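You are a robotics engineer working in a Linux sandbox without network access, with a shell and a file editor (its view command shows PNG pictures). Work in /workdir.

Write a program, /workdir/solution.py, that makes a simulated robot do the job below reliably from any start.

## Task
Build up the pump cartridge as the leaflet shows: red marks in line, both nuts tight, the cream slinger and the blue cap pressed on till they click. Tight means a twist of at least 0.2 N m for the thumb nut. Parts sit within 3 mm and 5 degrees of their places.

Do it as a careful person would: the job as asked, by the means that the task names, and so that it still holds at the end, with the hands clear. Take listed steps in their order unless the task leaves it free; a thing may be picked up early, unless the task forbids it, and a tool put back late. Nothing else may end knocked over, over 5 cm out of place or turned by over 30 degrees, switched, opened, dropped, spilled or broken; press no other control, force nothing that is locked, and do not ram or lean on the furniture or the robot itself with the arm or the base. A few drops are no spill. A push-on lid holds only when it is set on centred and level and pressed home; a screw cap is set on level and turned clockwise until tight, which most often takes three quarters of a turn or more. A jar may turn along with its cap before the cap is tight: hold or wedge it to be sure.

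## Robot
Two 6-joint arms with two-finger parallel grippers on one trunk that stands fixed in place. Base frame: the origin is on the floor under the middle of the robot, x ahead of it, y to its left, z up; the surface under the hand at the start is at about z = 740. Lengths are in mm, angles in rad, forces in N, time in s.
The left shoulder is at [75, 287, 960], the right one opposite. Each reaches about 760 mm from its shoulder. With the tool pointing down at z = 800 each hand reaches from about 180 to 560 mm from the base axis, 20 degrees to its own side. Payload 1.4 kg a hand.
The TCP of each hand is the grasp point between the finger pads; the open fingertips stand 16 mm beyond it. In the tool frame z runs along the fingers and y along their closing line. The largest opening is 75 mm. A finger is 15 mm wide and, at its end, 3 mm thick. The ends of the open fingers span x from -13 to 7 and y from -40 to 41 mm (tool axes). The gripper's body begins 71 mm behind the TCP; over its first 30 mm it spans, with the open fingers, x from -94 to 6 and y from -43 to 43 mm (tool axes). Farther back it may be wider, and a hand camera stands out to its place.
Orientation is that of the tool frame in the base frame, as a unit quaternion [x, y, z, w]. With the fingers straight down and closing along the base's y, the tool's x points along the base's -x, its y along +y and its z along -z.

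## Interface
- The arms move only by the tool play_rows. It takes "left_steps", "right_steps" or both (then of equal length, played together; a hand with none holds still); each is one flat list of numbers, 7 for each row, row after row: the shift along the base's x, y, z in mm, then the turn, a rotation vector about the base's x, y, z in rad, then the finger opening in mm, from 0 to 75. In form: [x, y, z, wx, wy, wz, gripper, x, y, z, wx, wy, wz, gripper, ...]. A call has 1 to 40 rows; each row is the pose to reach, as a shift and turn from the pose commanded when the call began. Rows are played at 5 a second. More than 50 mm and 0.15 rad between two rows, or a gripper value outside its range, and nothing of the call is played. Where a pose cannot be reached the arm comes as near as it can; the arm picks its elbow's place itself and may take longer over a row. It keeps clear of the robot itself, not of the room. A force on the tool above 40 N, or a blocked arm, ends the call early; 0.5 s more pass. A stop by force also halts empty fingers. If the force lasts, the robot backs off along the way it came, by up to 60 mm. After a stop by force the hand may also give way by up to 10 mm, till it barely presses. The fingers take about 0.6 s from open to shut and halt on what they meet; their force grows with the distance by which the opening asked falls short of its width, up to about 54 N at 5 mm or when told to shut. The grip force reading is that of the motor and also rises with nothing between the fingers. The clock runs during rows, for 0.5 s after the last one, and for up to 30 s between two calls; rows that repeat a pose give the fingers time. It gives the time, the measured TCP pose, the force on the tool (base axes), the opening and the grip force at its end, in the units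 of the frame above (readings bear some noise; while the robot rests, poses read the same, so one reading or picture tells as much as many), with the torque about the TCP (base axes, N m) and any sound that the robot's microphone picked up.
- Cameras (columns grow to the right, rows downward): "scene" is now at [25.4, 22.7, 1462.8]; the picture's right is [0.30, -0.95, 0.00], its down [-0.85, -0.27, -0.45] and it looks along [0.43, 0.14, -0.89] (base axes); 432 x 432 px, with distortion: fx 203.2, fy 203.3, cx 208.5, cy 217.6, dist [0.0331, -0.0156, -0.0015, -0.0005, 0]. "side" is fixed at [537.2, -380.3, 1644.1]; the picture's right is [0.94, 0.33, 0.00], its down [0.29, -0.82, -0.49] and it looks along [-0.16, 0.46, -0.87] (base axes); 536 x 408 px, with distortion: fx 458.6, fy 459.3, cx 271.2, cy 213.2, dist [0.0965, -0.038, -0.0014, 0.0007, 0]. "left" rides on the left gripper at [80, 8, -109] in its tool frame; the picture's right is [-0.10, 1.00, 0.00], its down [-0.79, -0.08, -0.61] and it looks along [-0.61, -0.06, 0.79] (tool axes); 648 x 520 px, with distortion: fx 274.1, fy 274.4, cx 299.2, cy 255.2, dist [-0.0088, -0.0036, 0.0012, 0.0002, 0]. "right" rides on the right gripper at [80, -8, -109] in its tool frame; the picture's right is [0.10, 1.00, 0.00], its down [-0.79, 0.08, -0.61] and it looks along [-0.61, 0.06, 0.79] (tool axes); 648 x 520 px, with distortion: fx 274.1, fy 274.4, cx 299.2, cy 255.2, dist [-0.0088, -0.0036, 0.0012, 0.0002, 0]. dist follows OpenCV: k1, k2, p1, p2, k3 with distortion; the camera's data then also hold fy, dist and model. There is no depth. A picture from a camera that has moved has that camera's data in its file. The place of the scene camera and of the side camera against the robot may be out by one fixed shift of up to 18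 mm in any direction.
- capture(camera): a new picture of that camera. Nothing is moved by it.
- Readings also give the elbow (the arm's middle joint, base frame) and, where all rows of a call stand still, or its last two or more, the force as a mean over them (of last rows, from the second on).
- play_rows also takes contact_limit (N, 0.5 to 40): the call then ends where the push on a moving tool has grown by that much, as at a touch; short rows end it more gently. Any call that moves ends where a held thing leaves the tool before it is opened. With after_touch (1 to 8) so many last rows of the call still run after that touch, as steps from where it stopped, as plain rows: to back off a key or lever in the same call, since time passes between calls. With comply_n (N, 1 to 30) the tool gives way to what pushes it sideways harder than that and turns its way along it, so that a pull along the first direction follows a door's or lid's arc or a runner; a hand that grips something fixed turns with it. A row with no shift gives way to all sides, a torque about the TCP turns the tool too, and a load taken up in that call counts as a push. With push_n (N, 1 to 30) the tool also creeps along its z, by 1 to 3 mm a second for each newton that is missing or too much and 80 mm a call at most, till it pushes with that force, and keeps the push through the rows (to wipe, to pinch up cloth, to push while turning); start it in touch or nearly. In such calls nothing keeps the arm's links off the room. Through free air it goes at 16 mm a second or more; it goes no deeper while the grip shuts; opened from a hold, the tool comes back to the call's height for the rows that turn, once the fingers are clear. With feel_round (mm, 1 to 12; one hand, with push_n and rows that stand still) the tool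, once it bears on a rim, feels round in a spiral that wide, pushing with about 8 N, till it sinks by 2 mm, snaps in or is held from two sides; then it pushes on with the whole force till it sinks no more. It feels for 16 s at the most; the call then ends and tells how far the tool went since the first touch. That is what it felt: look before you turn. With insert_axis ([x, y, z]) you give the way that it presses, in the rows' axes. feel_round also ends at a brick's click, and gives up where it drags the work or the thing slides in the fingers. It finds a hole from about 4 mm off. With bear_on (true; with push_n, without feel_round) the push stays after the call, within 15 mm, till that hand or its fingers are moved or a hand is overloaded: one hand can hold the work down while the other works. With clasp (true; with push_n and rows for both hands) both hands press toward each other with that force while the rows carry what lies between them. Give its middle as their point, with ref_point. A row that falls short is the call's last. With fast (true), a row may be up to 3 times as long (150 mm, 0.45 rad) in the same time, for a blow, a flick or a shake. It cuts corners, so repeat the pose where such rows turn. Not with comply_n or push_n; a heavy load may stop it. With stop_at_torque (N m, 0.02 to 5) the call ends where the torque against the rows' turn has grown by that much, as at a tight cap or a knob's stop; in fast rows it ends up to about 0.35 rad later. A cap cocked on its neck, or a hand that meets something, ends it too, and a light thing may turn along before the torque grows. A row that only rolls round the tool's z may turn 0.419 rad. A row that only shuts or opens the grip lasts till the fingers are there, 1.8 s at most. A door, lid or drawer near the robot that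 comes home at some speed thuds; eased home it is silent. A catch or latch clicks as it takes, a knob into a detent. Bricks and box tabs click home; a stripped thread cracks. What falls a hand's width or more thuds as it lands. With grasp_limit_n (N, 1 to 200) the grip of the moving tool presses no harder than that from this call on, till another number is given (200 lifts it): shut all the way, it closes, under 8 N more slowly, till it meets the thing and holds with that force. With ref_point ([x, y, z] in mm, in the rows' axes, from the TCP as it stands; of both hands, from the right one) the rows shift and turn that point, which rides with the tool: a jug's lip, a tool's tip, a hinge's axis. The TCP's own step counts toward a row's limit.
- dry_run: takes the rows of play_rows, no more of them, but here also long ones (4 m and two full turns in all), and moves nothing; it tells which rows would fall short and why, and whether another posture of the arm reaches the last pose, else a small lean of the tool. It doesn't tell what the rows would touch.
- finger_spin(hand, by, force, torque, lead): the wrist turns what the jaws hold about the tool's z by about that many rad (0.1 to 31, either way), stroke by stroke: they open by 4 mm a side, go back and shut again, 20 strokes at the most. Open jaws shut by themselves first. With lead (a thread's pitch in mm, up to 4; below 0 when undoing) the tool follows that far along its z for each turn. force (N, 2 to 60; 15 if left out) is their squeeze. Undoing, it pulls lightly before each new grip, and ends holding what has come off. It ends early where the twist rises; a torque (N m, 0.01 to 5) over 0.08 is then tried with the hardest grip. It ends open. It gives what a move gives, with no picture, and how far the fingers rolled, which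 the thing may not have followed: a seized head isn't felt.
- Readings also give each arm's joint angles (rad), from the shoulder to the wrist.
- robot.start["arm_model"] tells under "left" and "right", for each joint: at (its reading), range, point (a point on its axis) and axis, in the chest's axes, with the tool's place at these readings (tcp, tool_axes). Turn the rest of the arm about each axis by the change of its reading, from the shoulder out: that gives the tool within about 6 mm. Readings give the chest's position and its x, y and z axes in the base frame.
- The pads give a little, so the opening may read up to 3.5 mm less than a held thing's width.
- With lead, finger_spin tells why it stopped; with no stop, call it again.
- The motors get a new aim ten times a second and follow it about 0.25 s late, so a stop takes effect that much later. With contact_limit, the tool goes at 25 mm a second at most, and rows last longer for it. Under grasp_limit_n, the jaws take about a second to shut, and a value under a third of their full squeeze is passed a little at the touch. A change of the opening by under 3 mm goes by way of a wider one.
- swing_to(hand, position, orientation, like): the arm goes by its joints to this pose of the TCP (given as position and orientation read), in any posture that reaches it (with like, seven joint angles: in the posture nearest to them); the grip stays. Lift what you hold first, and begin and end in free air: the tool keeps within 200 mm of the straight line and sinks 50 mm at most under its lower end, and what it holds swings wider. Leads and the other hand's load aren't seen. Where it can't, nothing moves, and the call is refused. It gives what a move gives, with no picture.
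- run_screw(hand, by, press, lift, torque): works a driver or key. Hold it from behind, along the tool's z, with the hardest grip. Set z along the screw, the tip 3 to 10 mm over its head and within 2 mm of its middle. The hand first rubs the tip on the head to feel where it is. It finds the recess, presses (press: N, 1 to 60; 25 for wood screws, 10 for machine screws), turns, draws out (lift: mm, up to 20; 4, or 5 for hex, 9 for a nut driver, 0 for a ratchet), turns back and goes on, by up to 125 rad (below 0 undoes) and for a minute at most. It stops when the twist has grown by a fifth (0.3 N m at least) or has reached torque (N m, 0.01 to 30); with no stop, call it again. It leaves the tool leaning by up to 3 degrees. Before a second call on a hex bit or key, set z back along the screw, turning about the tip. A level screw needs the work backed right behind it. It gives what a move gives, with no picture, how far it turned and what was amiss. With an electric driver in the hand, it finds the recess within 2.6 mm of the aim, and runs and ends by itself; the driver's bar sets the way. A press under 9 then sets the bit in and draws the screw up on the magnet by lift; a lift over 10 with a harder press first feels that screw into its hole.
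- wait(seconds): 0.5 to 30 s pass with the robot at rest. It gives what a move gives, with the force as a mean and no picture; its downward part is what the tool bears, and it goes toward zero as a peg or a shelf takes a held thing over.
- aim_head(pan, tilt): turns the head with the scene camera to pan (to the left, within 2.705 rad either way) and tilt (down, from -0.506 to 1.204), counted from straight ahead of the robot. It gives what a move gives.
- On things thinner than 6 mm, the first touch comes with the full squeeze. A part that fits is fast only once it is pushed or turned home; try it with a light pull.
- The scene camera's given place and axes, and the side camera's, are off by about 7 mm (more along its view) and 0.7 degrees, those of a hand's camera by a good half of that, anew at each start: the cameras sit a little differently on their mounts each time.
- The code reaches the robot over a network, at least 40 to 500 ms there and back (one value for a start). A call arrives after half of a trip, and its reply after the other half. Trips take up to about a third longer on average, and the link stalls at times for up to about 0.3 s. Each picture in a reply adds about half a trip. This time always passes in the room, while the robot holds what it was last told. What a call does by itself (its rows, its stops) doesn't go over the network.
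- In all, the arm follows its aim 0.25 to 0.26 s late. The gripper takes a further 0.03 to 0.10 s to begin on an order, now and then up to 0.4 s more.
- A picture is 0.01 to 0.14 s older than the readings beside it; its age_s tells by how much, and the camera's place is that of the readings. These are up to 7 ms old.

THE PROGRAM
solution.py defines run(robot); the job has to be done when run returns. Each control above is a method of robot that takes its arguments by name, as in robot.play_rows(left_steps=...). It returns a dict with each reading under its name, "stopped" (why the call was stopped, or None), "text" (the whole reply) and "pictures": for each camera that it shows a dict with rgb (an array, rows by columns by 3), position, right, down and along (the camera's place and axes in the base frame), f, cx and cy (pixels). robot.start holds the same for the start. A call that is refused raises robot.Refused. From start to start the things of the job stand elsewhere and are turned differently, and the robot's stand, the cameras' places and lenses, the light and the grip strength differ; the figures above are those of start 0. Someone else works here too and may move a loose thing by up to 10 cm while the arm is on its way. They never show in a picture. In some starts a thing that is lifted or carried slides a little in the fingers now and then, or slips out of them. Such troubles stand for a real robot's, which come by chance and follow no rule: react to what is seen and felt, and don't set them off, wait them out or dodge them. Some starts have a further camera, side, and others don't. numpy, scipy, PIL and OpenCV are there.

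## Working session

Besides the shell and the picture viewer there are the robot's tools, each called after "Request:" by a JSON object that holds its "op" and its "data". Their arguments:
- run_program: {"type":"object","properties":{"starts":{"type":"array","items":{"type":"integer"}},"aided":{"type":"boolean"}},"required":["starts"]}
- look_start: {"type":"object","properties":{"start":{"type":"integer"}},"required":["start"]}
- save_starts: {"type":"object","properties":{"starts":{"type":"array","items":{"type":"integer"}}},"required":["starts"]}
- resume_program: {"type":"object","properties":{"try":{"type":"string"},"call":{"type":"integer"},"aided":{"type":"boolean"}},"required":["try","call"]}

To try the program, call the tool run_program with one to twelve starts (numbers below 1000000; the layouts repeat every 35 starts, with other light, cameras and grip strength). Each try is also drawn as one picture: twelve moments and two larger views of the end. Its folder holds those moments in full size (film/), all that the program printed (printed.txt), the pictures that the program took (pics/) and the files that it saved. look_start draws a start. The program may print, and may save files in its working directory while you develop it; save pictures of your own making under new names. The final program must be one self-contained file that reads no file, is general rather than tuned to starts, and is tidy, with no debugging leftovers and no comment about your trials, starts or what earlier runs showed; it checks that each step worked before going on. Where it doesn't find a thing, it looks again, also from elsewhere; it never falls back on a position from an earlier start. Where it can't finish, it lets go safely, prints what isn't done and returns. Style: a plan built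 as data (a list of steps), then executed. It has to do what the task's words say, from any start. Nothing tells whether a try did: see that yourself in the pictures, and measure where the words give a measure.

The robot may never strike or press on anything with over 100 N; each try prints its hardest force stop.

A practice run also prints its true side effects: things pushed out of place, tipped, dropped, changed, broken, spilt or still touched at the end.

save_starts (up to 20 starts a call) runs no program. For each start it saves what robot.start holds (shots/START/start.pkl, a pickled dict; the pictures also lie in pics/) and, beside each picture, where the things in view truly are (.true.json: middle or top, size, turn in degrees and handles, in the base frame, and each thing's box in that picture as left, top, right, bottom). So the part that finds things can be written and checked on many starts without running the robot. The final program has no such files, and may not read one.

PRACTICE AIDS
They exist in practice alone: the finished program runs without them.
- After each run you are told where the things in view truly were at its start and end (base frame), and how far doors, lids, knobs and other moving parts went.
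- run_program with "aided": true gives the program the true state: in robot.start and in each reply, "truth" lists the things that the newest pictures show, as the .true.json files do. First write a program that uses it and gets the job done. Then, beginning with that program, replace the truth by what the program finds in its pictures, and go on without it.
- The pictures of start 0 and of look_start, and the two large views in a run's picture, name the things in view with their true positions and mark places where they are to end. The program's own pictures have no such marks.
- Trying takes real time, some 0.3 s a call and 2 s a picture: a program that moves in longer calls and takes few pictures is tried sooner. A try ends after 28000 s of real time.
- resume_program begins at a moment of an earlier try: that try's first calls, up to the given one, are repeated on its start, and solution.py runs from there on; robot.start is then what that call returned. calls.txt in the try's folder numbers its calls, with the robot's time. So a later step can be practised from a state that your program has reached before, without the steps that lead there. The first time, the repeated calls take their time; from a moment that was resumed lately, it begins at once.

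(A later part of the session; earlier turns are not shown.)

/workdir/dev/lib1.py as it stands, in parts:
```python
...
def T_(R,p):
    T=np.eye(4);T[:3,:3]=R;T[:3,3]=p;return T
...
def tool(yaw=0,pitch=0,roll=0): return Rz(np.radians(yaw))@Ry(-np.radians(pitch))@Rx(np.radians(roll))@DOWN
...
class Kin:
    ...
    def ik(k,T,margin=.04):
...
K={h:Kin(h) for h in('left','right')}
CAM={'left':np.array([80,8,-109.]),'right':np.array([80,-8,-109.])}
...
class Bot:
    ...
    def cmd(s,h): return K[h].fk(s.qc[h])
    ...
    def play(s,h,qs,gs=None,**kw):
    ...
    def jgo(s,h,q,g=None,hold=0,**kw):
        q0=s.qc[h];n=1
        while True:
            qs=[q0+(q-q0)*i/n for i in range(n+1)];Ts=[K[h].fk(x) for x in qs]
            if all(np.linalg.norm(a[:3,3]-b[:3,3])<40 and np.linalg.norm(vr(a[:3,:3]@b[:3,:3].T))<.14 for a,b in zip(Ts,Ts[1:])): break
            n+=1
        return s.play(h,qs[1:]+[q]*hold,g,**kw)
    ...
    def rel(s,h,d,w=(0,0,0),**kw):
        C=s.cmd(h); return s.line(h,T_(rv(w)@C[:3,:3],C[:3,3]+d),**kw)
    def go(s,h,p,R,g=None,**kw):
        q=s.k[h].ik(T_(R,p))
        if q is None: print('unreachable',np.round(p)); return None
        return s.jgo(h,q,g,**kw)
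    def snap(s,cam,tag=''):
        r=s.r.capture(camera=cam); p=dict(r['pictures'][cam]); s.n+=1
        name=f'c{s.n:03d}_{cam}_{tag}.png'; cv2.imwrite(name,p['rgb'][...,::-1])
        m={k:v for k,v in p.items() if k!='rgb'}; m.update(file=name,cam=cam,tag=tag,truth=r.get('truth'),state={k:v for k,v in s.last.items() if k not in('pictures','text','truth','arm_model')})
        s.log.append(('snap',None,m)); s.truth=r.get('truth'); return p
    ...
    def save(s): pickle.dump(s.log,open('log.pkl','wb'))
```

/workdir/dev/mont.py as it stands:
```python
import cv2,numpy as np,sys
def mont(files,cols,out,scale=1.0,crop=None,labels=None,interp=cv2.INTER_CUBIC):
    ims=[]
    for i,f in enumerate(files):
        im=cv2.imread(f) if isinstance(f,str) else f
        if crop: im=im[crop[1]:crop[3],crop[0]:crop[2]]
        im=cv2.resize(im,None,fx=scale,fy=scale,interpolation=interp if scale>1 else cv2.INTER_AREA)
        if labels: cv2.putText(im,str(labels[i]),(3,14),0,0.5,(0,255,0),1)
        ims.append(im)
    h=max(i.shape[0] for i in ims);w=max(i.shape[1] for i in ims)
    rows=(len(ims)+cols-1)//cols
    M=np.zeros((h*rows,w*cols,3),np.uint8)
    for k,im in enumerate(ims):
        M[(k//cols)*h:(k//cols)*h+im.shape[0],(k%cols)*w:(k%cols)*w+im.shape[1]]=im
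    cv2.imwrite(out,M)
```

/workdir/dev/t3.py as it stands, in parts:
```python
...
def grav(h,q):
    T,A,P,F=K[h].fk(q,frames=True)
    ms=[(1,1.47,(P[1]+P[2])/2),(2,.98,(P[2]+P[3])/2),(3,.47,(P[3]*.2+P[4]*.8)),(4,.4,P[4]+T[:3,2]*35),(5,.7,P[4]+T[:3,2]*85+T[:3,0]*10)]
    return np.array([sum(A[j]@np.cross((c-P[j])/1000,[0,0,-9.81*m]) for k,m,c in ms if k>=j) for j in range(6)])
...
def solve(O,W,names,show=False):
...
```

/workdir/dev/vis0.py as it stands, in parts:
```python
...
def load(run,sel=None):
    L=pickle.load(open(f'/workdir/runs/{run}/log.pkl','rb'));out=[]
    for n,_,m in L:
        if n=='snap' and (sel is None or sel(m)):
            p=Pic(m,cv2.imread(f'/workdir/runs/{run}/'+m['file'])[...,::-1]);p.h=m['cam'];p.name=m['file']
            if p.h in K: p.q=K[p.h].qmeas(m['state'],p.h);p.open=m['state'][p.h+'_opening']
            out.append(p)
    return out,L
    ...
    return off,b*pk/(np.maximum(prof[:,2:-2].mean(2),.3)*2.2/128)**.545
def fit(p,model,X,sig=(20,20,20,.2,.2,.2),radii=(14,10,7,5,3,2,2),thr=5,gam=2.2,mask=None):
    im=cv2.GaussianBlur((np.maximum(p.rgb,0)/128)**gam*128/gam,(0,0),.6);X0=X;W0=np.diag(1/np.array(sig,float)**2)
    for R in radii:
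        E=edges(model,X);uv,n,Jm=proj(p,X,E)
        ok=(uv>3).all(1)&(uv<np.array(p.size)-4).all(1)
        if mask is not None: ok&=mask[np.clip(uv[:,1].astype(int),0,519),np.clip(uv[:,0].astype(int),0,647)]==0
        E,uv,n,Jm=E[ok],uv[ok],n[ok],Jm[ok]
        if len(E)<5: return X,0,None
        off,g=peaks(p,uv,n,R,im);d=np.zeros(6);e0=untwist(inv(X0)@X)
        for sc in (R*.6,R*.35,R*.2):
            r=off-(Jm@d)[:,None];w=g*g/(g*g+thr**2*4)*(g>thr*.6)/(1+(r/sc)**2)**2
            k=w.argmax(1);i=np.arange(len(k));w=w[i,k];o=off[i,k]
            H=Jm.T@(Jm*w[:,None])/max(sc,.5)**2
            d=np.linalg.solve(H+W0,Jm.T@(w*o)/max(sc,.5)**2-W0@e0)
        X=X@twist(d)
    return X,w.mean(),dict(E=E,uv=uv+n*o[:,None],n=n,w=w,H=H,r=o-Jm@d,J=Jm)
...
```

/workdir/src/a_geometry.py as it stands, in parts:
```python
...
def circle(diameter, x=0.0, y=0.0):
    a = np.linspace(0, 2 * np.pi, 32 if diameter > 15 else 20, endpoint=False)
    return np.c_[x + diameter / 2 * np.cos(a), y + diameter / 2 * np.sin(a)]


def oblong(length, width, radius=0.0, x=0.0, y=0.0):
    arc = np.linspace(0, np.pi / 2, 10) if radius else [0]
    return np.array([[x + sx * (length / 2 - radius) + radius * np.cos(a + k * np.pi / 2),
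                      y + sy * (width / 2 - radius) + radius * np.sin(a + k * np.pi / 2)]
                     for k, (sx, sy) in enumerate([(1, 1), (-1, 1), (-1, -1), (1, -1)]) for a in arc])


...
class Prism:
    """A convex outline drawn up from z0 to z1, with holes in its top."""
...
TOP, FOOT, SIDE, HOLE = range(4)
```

```bash
cd /workdir; sed -i 's/thr=5,gam=2.2,mask=None):/thr=5,gam=2.2,mask=None,sel=None):/; s/        E,uv,n,Jm=E\[ok\],uv\[ok\],n\[ok\],Jm\[ok\]/        if sel: ok\&=sel(E)\n        E,uv,n,Jm=E[ok],uv[ok],n[ok],Jm[ok]/' dev/vis0.py
cat > dev/t4.py <<'E'
from t3 import *
def stand(t=[12,32,21,7.1,27.65,17.1,9.35,15.4,5.6,40.66,91,5.7,106.4,149.3,109.4,59.9]):
    return [Prism(oblong(t[13],t[14]),0,t[0],step=3),Prism(oblong(104,t[15],t[2]),t[0],t[1],[circle(t[3],t[4],t[5]),circle(t[3],-t[4],t[5]),oblong(t[6],t[7])],step=2)]+[Prism(circle(t[8],x*t[9]),t[1],t[12],step=2) for x in(-1,1)]
m=stand()
for run in ('007_start0','007_start26'):
    OO,W=pickle.load(open(f'dev/{run}.obs','rb'));P,L=load(run,lambda m:m['tag']=='stand')
    for h in K:
        O=[o for o in OO if o['h']==h];PP=[p for p in P if p.h==h]
        med=np.median([p.rgb[...,0]-p.rgb[...,2] for p in PP],0);mask=((np.abs(med)<14)&(np.arange(520)[:,None]>205)).astype(np.uint8);mask=cv2.dilate(mask,np.ones((7,7)))
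        for i,o in enumerate(O): o['tau']=grav(h,o['q']);o['dir']=np.tanh((o['q']-O[max(i-1,0)]['q'])/.02);o['X0']=o['X']
        print(run,h)
        for name,sel in [('all',None),('nofoot',lambda E:E[:,6]!=FOOT),('block',lambda E:(E[:,6]!=FOOT)&(E[:,7]>0)),('nostud',lambda E:(E[:,6]!=FOOT)&(E[:,7]<2))]:
            rs=[]
            for o,p in zip(O,PP): o['X'],s,f=fit(p,m,o['X0'],radii=(5,4,3,2,2,2,2),mask=mask,sel=sel);rs.append(np.median(np.abs(f['r'][f['w']>.1])))
            print(name,np.mean(rs).round(3),end=' ');e=solve(O,W,['stand','mount','off','flex','base','gain','lash','glash'])
            if name=='nofoot' and h=='left' and run[-1]=='0': print(np.c_[e,rs,[np.linalg.norm(o['X'][:3,3]) for o in O]])
E
time python3 dev/t4.py
```

```text
007_start0 left
all 0.153 ['off', 'flex', 'base', 'gain', 'lash', 'glash'] [  0.28   0.23   0.54   0.35   0.28   0.11] 715
nofoot 0.146 ['off', 'flex', 'base', 'gain', 'lash', 'glash'] [  0.34   0.29   0.46   0.16   0.20   0.11] 599
[[  0.20   0.93   0.43   0.06   0.26   0.11   0.13 290.68]
 [  0.00  -0.23  -0.15   0.08   0.10  -0.09   0.16 310.06]
 [ -0.17   0.26   0.13   0.04   0.05  -0.04   0.12 287.34]
 [ -0.11  -0.01   0.15  -0.00  -0.33  -0.14   0.17 347.13]
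 [  0.30   0.26  -0.10  -0.44  -0.47   0.06   0.12 340.10]
 [ -0.36   0.34   0.04   0.68  -0.35  -0.07   0.14 305.45]
 [  0.24  -0.42  -0.25  -0.62   0.02  -0.16   0.17 300.64]
 [ -0.55   0.09  -0.29  -0.02   0.06  -0.08   0.15 356.02]
 [  0.35   0.43  -0.12  -0.04   0.03  -0.06   0.13 270.03]
 [ -0.14  -0.10  -0.46   0.40   0.04   0.04   0.19 296.41]
 [  0.07  -0.54   0.19  -0.03  -0.19   0.05   0.14 297.71]
 [  0.51   0.46  -0.30   0.04  -0.01  -0.13   0.12 269.28]
 [  0.19   0.15  -1.50   0.53  -0.10   0.01   0.12 340.02]
 [ -0.93  -0.56   1.35  -0.06   0.75   0.00   0.16 282.05]
 [ -0.23  -0.12  -1.05   0.35  -0.10  -0.06   0.12 352.53]
 [  0.26  -0.16  -0.05  -0.25   0.18   0.26   0.14 264.74]
 [  0.09  -0.05  -1.64   0.13  -0.21   0.12   0.19 335.50]
 [ -0.12   1.35   1.04  -0.03  -0.37   0.18   0.14 363.12]
 [ -0.23  -0.33  -0.00  -0.12   0.71   0.10   0.16 354.95]
 [  0.30  -0.42  -0.37  -0.28   0.10   0.13   0.15 284.74]
 [ -0.29  -0.58   0.14  -0.10   0.01  -0.03   0.16 297.78]
 [  0.18   0.01   0.35  -0.35  -0.27   0.00   0.11 319.86]
 [  0.01  -0.04  -0.32   0.05   0.06  -0.03   0.14 276.85]
 [ -0.59   0.05  -0.04   0.11  -0.08   0.13   0.12 316.94]
 [  0.02   0.15   0.94  -0.00   0.19  -0.17   0.16 261.25]
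 [ -0.09  -0.15   0.49   0.05   0.00   0.14   0.14 252.22]
 [  0.25   0.03   0.91  -0.10   0.43  -0.32   0.14 275.97]
 [  0.38   0.89   1.69   0.15   0.08   0.01   0.21 251.75]
 [  0.20  -0.11  -1.08  -0.70  -0.16   0.05   0.15 358.15]
 [ -0.90   0.01   0.13   0.13   0.71  -0.07   0.11 351.84]]
block 0.119 ['off', 'flex', 'base', 'gain', 'lash', 'glash'] [  0.38   0.39   0.47   0.27   0.23   0.14] 640
nostud 0.142 ['off', 'flex', 'base', 'gain', 'lash', 'glash'] [  0.30   0.36   0.68   0.15   0.27   0.11] 721
007_start0 right
all 0.16 ['off', 'flex', 'base', 'gain', 'lash', 'glash'] [  0.40   0.34   0.89   0.20   0.20   0.08] 781
nofoot 0.147 ['off', 'flex', 'base', 'gain', 'lash', 'glash'] [  0.40   0.42   0.76   0.37   0.19   0.09] 752
block 0.118 ['off', 'flex', 'base', 'gain', 'lash', 'glash'] [  0.36   0.43   0.74   0.28   0.12   0.18] 781
nostud 0.157 ['off', 'flex', 'base', 'gain', 'lash', 'glash'] [  0.46   0.48   0.78   0.37   0.35   0.15] 979
007_start26 left
all 0.158 ['off', 'flex', 'base', 'gain', 'lash', 'glash'] [  0.38   0.31   1.03   0.34   0.26   0.13] 740
nofoot 0.149 ['off', 'flex', 'base', 'gain', 'lash', 'glash'] [  0.35   0.42   0.81   0.18   0.28   0.12] 708
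block 0.119 ['off', 'flex', 'base', 'gain', 'lash', 'glash'] [  0.44   0.38   0.84   0.20   0.20   0.14] 605
nostud 0.145 ['off', 'flex', 'base', 'gain', 'lash', 'glash'] [  0.38   0.46   0.90   0.44   0.38   0.09] 876
007_start26 right
all 0.139 ['off', 'flex', 'base', 'gain', 'lash', 'glash'] [  0.43   0.25   0.67   0.17   0.31   0.09] 661
nofoot 0.139 ['off', 'flex', 'base', 'gain', 'lash', 'glash'] [  0.48   0.19   0.51   0.38   0.33   0.08] 721
block 0.107 ['off', 'flex', 'base', 'gain', 'lash', 'glash'] [  0.25   0.39   0.47   0.27   0.20   0.14] 692
nostud 0.138 ['off', 'flex', 'base', 'gain', 'lash', 'glash'] [  0.44   0.22   0.77   0.26   0.29   0.10] 731
real	0m21.446s
user	0m21.394s
sys	0m0.631s
```

```bash
cd /workdir; python3 - <<'E'
import sys,glob;sys.path.insert(0,'dev')
from vis0 import *
for run in ('003_start0','004_start0','007_start0','007_start26'):
    L=pickle.load(open(f'runs/{run}/log.pkl','rb')) if run[:3]!='003' else []
    T={}
    for n,_,m in L:
        for t in m.get('truth') or []: T[(t['name'],tuple(t['centre']))]=t
    for t in T.values():
        if not any(k in t['name'] for k in('stand','ring','plate','cover','rotor','vane','dowel','washer','bush')): print(run,t)
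import json
for s in list(range(35)):
    T={}
    for c in ['side','scene','left','right']:
        for t in json.load(open(f'shots/{s}/pics/000_{c}.true.json'))['things']: T[(t['name'],tuple(t['centre']))]=t
    o=[]
    for t in T.values():
        x,y,_=t['centre'];sg=1 if y>0 else -1;r=np.hypot(x-60,y-300*sg);az=np.degrees(np.arctan2(y-300*sg,x-60))
        if r>560 or (t['tilt']>25) or x<240: o.append(f"{t['name'].replace('stator ring','SR').replace('cartridge ','')} r{r:.0f} a{(t['yaw']-az+90)%180-90:.0f}"+(f" T{t['tilt']}" if t['tilt'] else '')+(f" x{x:.0f}" if x<240 else ''))
    print(s,' | '.join(o))
E
```

```text
007_start0 {'name': 'exhaust valve', 'centre': [396.0, 171.0, 750.0], 'size': [14.0, 14.0, 20.0], 'yaw': -142.0, 'tilt': 0, 'foot_top_z': [740.0, 760.0]}
007_start26 {'name': 'exhaust valve', 'centre': [397.0, 260.0, 750.0], 'size': [14.0, 14.0, 20.0], 'yaw': 116.0, 'tilt': 0, 'foot_top_z': [740.0, 760.0]}
007_start26 {'name': 'thumb nut', 'centre': [570.0, -92.0, 749.0], 'size': [26.0, 26.0, 18.0], 'yaw': -122.0, 'tilt': 180, 'foot_top_z': [740.0, 758.0]}
007_start26 {'name': 'thumb nut', 'centre': [218.0, 24.0, 749.0], 'size': [26.0, 26.0, 18.0], 'yaw': -34.0, 'tilt': 0, 'foot_top_z': [740.0, 758.0]}
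007_start26 {'name': 'gas ballast cap', 'centre': [561.0, -194.0, 752.0], 'size': [14.0, 14.0, 25.0], 'yaw': -99.0, 'tilt': 0, 'foot_top_z': [740.0, 765.0]}
0 tall rotor r565 a49 | short vane r570 a3 | short vane r200 a-25 x224
1 end cover r609 a34 T15 | short rotor r611 a86 | short vane r612 a80
2 
3 middle plate r646 a84 T18 | tall rotor r644 a13 | short vane r689 a74
4 stand r575 a88 | middle plate r723 a-22 T12 | thin SR r588 a62 T16 | tall rotor r631 a27 T34 | bearing bush r617 a79
5 tall rotor r596 a-62 | short rotor r609 a56
6 tall rotor r559 a13 T33 | short rotor r573 a-64
7 stand r614 a-78 | middle plate r646 a-3 T10 | tall rotor r582 a13
8 short rotor r154 a-66 T29 x204 | bearing bush r209 a38 x207
9 tall rotor r616 a-1 | short vane r338 a-12 x237 | bearing bush r579 a-87
10 tall rotor r588 a51 | short rotor r651 a4 T119 | short vane r562 a89
11 short rotor r588 a-59 | short vane r592 a88 | bearing bush r631 a-73
12 tall rotor r580 a8 T32
13 thick SR r568 a-5 | short vane r618 a40
14 stand r600 a20 | thin SR r600 a-33 | short vane r689 a-72
15 middle plate r636 a64 T24 | tall rotor r686 a12 | short rotor r422 a-29 T29
16 thin SR r679 a-43 T10 | tall rotor r564 a19 | short vane r581 a-70 | bearing bush r608 a83
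17 tall rotor r289 a-43 T32 | short rotor r606 a-65 T32
18 thin SR r641 a58 T10 | tall rotor r576 a72 | short rotor r603 a81
19 tall rotor r659 a-11 T32
20 middle plate r624 a51
21 tall rotor r528 a-43 T33
22 middle plate r656 a-62 T17 | short vane r611 a-55
23 thick SR r567 a16 | middle plate r666 a45 T11 | short rotor r721 a25 | bearing bush r657 a-33
24 end cover r600 a-55 T9 | tall rotor r535 a-5 T32
25 
26 thick SR r183 a-18 T17 x239 | short vane r251 a46 x206
27 thin SR r667 a-49 T19 | short rotor r632 a-56 T27 | short vane r583 a-15
28 bearing bush r196 a-51 x229
29 tall rotor r626 a12 | short rotor r632 a-13
30 short rotor r568 a-9 | short vane r611 a78 | bearing bush r582 a62
31 middle plate r687 a-36 | tall rotor r637 a-17 T32 | bearing bush r592 a-52
32 short rotor r601 a73 T37 | short vane r347 a-35 T90 | bearing bush r606 a67
33 short rotor r627 a48
34 thin SR r588 a8 | short vane r588 a61
```

```bash
cd /workdir; cat > solution.py <<'E'
import sys; sys.path.insert(0,'/workdir/dev')
from lib1 import *
def run(robot):
    b=Bot(robot)
    S=[t for t in robot.start['truth'] if 'stand' in t['name']][0]['centre']
    park={'left':[280,380,1000],'right':[280,-380,1000]}
    def orbit(h,n,t,d,views):
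        az=np.degrees(np.arctan2(t[1]-K[h].s*300,t[0]-60))
        for yaw,pitch in views:
            R=tool(az+yaw,pitch);a=np.radians(37.6-10);v=np.array([-np.sin(a),-K[h].s*.1*np.sin(a),np.cos(a)])
            p=np.array(t)-R@(CAM[h]+v*d);p[2]=max(p[2],t[2]+25 if pitch<30 else t[2]+20)
            if K[h].ik(T_(R,p)) is None or (p+R@CAM[h])[0]<215: continue
            if b.cmd(h)[2,3]<850:
                q=b.qc[h].copy();q[1]-=.15;b.jgo(h,q)
            q=K[h].ik(T_(R,p));b.jgo(h,q-[0,.15,0,0,0,0]);b.jgo(h,q,hold=1);b.snap(h,n)
    V=[(0,0),(0,-20),(90,-5),(-90,-5),(0,35),(70,30),(-70,30)]
    try:
        b.go('right',park['right'],tool(0))
        if S[0]==438:
            for n,t,d in [('srotor',[385,290,762],175),('trotor',[501,286,766],175),('cover',[392,411,767],175),('middle',[409,546,765],175),('thin',[297,455,771],175)]: orbit('left',n,t,d,V)
            orbit('left','thick',[596,451,762],180,[(0,25),(0,35),(30,30),(-30,30)])
            b.go('left',[350,300,960],tool(0))
            # fingers seen by the other hand
            for yl in (0,45,-45,-90,-135):
                b.go('left',[330,30,960],tool(yl),30)
                for pr,dz in((45,0),(25,0)):
                    R=tool(80,pr);a=np.radians(37.6-16);v=np.array([-np.sin(a),0,np.cos(a)])
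                    if b.go('right',np.array([330,30,980])-R@(CAM['right']+v*(270 if yl<-80 else 235)),R,75,hold=1): b.snap('right','fing')
            b.go('right',park['right'],tool(0))
            b.go('left',[560,100,880],tool(0,40))
            for g in (75,60,45,30,15,0): b.play('left',[b.qc['left']]*3,g);b.snap('left','open')
        else:
            orbit('left','red',[396,171,750],160,V);orbit('left','bush',[262,91,750],160,V+[(-110,25)]);orbit('left','thick',[267,303,777],175,V)
            b.rel('left',[0,0,100]);b.go('left',park['left'],tool(0))
            V2=[(80,-5),(80,15),(80,35),(105,25),(-110,0),(-110,30)]
            orbit('right','nut',[228,-135,750],160,V2);orbit('right','slinger',[222,-243,748],160,V2);
            b.rel('right',[20,0,50]);b.go('right',[280,-60,880],tool(100))
            orbit('right','blue',[198,28,752],175,[(50,-5),(70,15),(90,20),(110,10),(35,30)])
    finally: b.save()
E
```

```text
(no output)
```

Request:
{"op": "run_program", "data": {"starts": [70,2], "aided": true}}

```text
start 70: the program ran to its end; ended at 146 s after 109 calls; force stops 0; side effects: none; picture: runs/008_start70/film.png
truly, at the start (base frame, mm): cartridge stand middle [396.0, 71.0, 794.0], turned -15.0 degrees; thick stator ring middle [267.0, 303.0, 766.0], turned -92.0 degrees; middle plate middle [440.0, 534.0, 754.0], turned 21.0 degrees; thin stator ring middle [280.0, 512.0, 760.0], turned -12.0 degrees; end cover middle [402.0, 312.0, 761.0], turned -94.0 degrees; tall rotor middle [585.0, 510.0, 766.0], turned 71.0 degrees; short rotor middle [502.0, 404.0, 777.0], turned 86.0 degrees; long vane middle [298.0, -101.0, 760.0], turned -93.0 degrees; short vane middle [619.0, -186.0, 748.0], turned 14.0 degrees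; dowel pin middle [363.0, -105.0, 759.0], turned -93.0 degrees; clamp washer middle [357.0, -214.0, 764.0], turned -93.0 degrees; long vane middle [295.0, -156.0, 760.0], turned -93.0 degrees; short vane middle [224.0, -185.0, 748.0], turned 10.0 degrees; dowel pin middle [360.0, -159.0, 759.0], turned -93.0 degrees; clamp washer middle [355.0, -269.0, 764.0], turned -93.0 degrees; bearing bush middle [262.0, 91.0, 748.0], turned 19.0 degrees
truly, at the end (base frame, mm): cartridge stand middle [396.0, 71.0, 794.0], turned -15.0 degrees; thick stator ring middle [267.0, 303.0, 766.0], turned -92.0 degrees; middle plate middle [440.0, 534.0, 754.0], turned 21.0 degrees; thin stator ring middle [280.0, 512.0, 760.0], turned -12.0 degrees; end cover middle [402.0, 312.0, 761.0], turned -94.0 degrees; tall rotor middle [585.0, 510.0, 766.0], turned 71.0 degrees; short rotor middle [502.0, 404.0, 777.0], turned 86.0 degrees; long vane middle [298.0, -101.0, 760.0], turned -93.0 degrees; short vane middle [619.0, -186.0, 748.0], turned 14.0 degrees; clamp washer middle [357.0, -214.0, 764.0], turned -93.0 degrees; long vane middle [295.0, -156.0, 760.0], turned -93.0 degrees; short vane middle [224.0, -185.0, 748.0], turned 10.0 degrees; clamp washer middle [355.0, -269.0, 764.0], turned -93.0 degrees; bearing bush middle [262.0, 91.0, 748.0], turned 19.0 degrees; exhaust valve middle [396.0, 171.0, 750.0], turned -142.0 degrees; thumb nut middle [529.0, -83.0, 764.0], turned -27.0 degrees
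t's body; short by 21.0 mm and 0.14 rad)"]
65 play_rows None ["right hand out of reach, approached as far as the arm can: row 1 (row 1: the arm would meet the robot's body; short by 27.0 mm and 0.105 rad)"]
69 play_rows None ["right hand out of reach, approached as far as the arm can: row 1 (row 1: the arm would meet the robot's body; short by 16.0 mm and 0.052 rad)"]
76 play_rows None ["right hand out of reach, approached as far as the arm can: row 4 (row 4: the arm would meet the robot's body; short by 7.0 mm and 0.052 rad)"]
77 play_rows None ["right hand out of reach, approached as far as the arm can: row 1 (row 1: the arm would meet the robot's body; short by 20.0 mm and 0.122 rad)"]
81 play_rows None ["right hand out of reach, approached as far as the arm can: row 1 (row 1: the arm would meet the robot's body; short by 12.0 mm and 0.052 rad)"]
85 play_rows None ["right hand out of reach, approached as far as the arm can: row 2 (row 2: the arm would meet the robot's body; short by 10.0 mm and 0.035 rad)"]
88 play_rows None ["right hand out of reach, approached as far as the arm can: row 5 (row 5: the arm would meet the robot's body; short by 5.0 mm and 0.122 rad)"]
89 play_rows None ["right hand out of reach, approached as far as the arm can: row 1 (row 1: the arm would meet the robot's body; short by 7.0 mm and 0.14 rad)"]
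93 play_rows None ["right hand out of reach, approached as far as the arm can: row 4 (row 4: the arm would meet the robot's body; short by 21.0 mm and 0.052 rad)"]
94 play_rows None ["right hand out of reach, approached as far as the arm can: row 1 (row 1: the arm would meet the robot's body; short by 31.0 mm and 0.07 rad)"]
97 play_rows None ["right hand out of reach, approached as far as the arm can: row 1 (row 1: the arm would meet the robot's body; short by 23.0 mm and 0.07 rad)"]
101 play_rows None ["right hand out of reach, approached as far as the arm can: row 2 (row 2: the arm would meet the robot's body; short by 25.0 mm and 0.07 rad)"]
105 play_rows None ["right hand out of reach, approached as far as the arm can: row 1 (row 1: the arm would meet the robot's body; short by 6.0 mm and 0.017 rad)"]
108 play_rows None ["right hand out of reach, approached as far as the arm can: row 10 (row 10: the arm would meet the robot's body; short by 5.0 mm and 0.157 rad)"]
109 play_rows None ["right hand out of reach, approached as far as the arm can: row 1 (row 1: the arm would meet the robot's body; short by 28.0 mm and 0.105 rad)"]

start 2: the program ran to its end; ended at 257 s after 180 calls; force stops 0; side effects: none; picture: runs/008_start2/film.png
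truly, at the start (base frame, mm): cartridge stand middle [438.0, 153.0, 794.0], turned 136.0 degrees; thick stator ring middle [596.0, 451.0, 751.0], turned -22.0 degrees; middle plate middle [409.0, 546.0, 760.0], turned -97.0 degrees; thin stator ring middle [297.0, 455.0, 763.0], turned 46.0 degrees; end cover middle [392.0, 411.0, 761.0], turned -97.0 degrees; tall rotor middle [501.0, 286.0, 766.0], turned -96.0 degrees; short rotor middle [385.0, 290.0, 762.0], turned 123.0 degrees; long vane middle [331.0, -40.0, 760.0], turned -90.0 degrees; short vane middle [289.0, 63.0, 748.0], turned 74.0 degrees; dowel pin middle [396.0, -40.0, 759.0], turned -90.0 degrees; clamp washer middle [396.0, -150.0, 764.0], turned -90.0 degrees; long vane middle [331.0, -95.0, 760.0], turned -90.0 degrees; short vane middle [369.0, -265.0, 748.0], turned 19.0 degrees; dowel pin middle [396.0, -95.0, 759.0], turned -90.0 degrees; clamp washer middle [396.0, -205.0, 764.0], turned -90.0 degrees; bearing bush middle [275.0, -283.0, 748.0], turned -170.0 degrees
truly, at the end (base frame, mm): cartridge stand middle [438.0, 153.0, 794.0], turned 136.0 degrees; thick stator ring middle [592.0, 351.0, 751.0], turned -21.0 degrees; middle plate middle [409.0, 546.0, 760.0], turned -97.0 degrees; thin stator ring middle [297.0, 455.0, 763.0], turned 46.0 degrees; end cover middle [392.0, 411.0, 761.0], turned -97.0 degrees; tall rotor middle [501.0, 286.0, 766.0], turned -96.0 degrees; short rotor middle [385.0, 290.0, 762.0], turned 123.0 degrees; long vane middle [331.0, -40.0, 760.0], turned -90.0 degrees; short vane middle [289.0, 63.0, 748.0], turned 74.0 degrees; dowel pin middle [396.0, -40.0, 759.0], turned -90.0 degrees; clamp washer middle [396.0, -150.0, 764.0], turned -90.0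 degrees; long vane middle [331.0, -95.0, 760.0], turned -90.0 degrees; short vane middle [369.0, -265.0, 748.0], turned 19.0 degrees; dowel pin middle [396.0, -95.0, 759.0], turned -90.0 degrees; clamp washer middle [396.0, -205.0, 764.0], turned -90.0 degrees; bearing bush middle [275.0, -283.0, 748.0], turned -170.0 degrees
146 play_rows None ['right hand out of reach, approached as far as the arm can: row 1 (row 1: the arm would meet the other arm; short by 4.0 mm and 0.035 rad)']
151 play_rows None ['right hand out of reach, approached as far as the arm can: row 2 (row 2: the arm would meet the other arm; short by 8.0 mm and 0.07 rad)']
153 play_rows None ['left hand out of reach, approached as far as the arm can: row 1 (row 1: the arm would meet the other arm; short by 2.0 mm and 0.087 rad)']
156 play_rows None ['right hand out of reach, approached as far as the arm can: row 2 (row 2: the arm would meet the other arm; short by 9.0 mm and 0.07 rad)']
158 play_rows None ['left hand out of reach, approached as far as the arm can: row 1 (row 1: the arm would meet the other arm; short by 5.0 mm and 0.122 rad)']
163 play_rows None ['left hand out of reach, approached as far as the arm can: row 1 (row 1: the arm would meet the other arm; short by 6.0 mm and 0.122 rad)']
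```

```bash
cd /workdir; python3 - <<'E'
import sys,glob;sys.path.insert(0,'dev')
from mont import *
f=[x for x in sorted(glob.glob('runs/008_start2/c0*.png'))+sorted(glob.glob('runs/008_start70/c0*.png')) if any(k in x for k in('rotor','red','bush','nut','slinger','blue'))]
mont([cv2.imread(x)[::-1,::-1][255:375,290:410].copy() for x in f],8,'v/a.png',2,labels=[x.split('/')[-1][:-4] for x in f])
E
```

```text
(no output)
```

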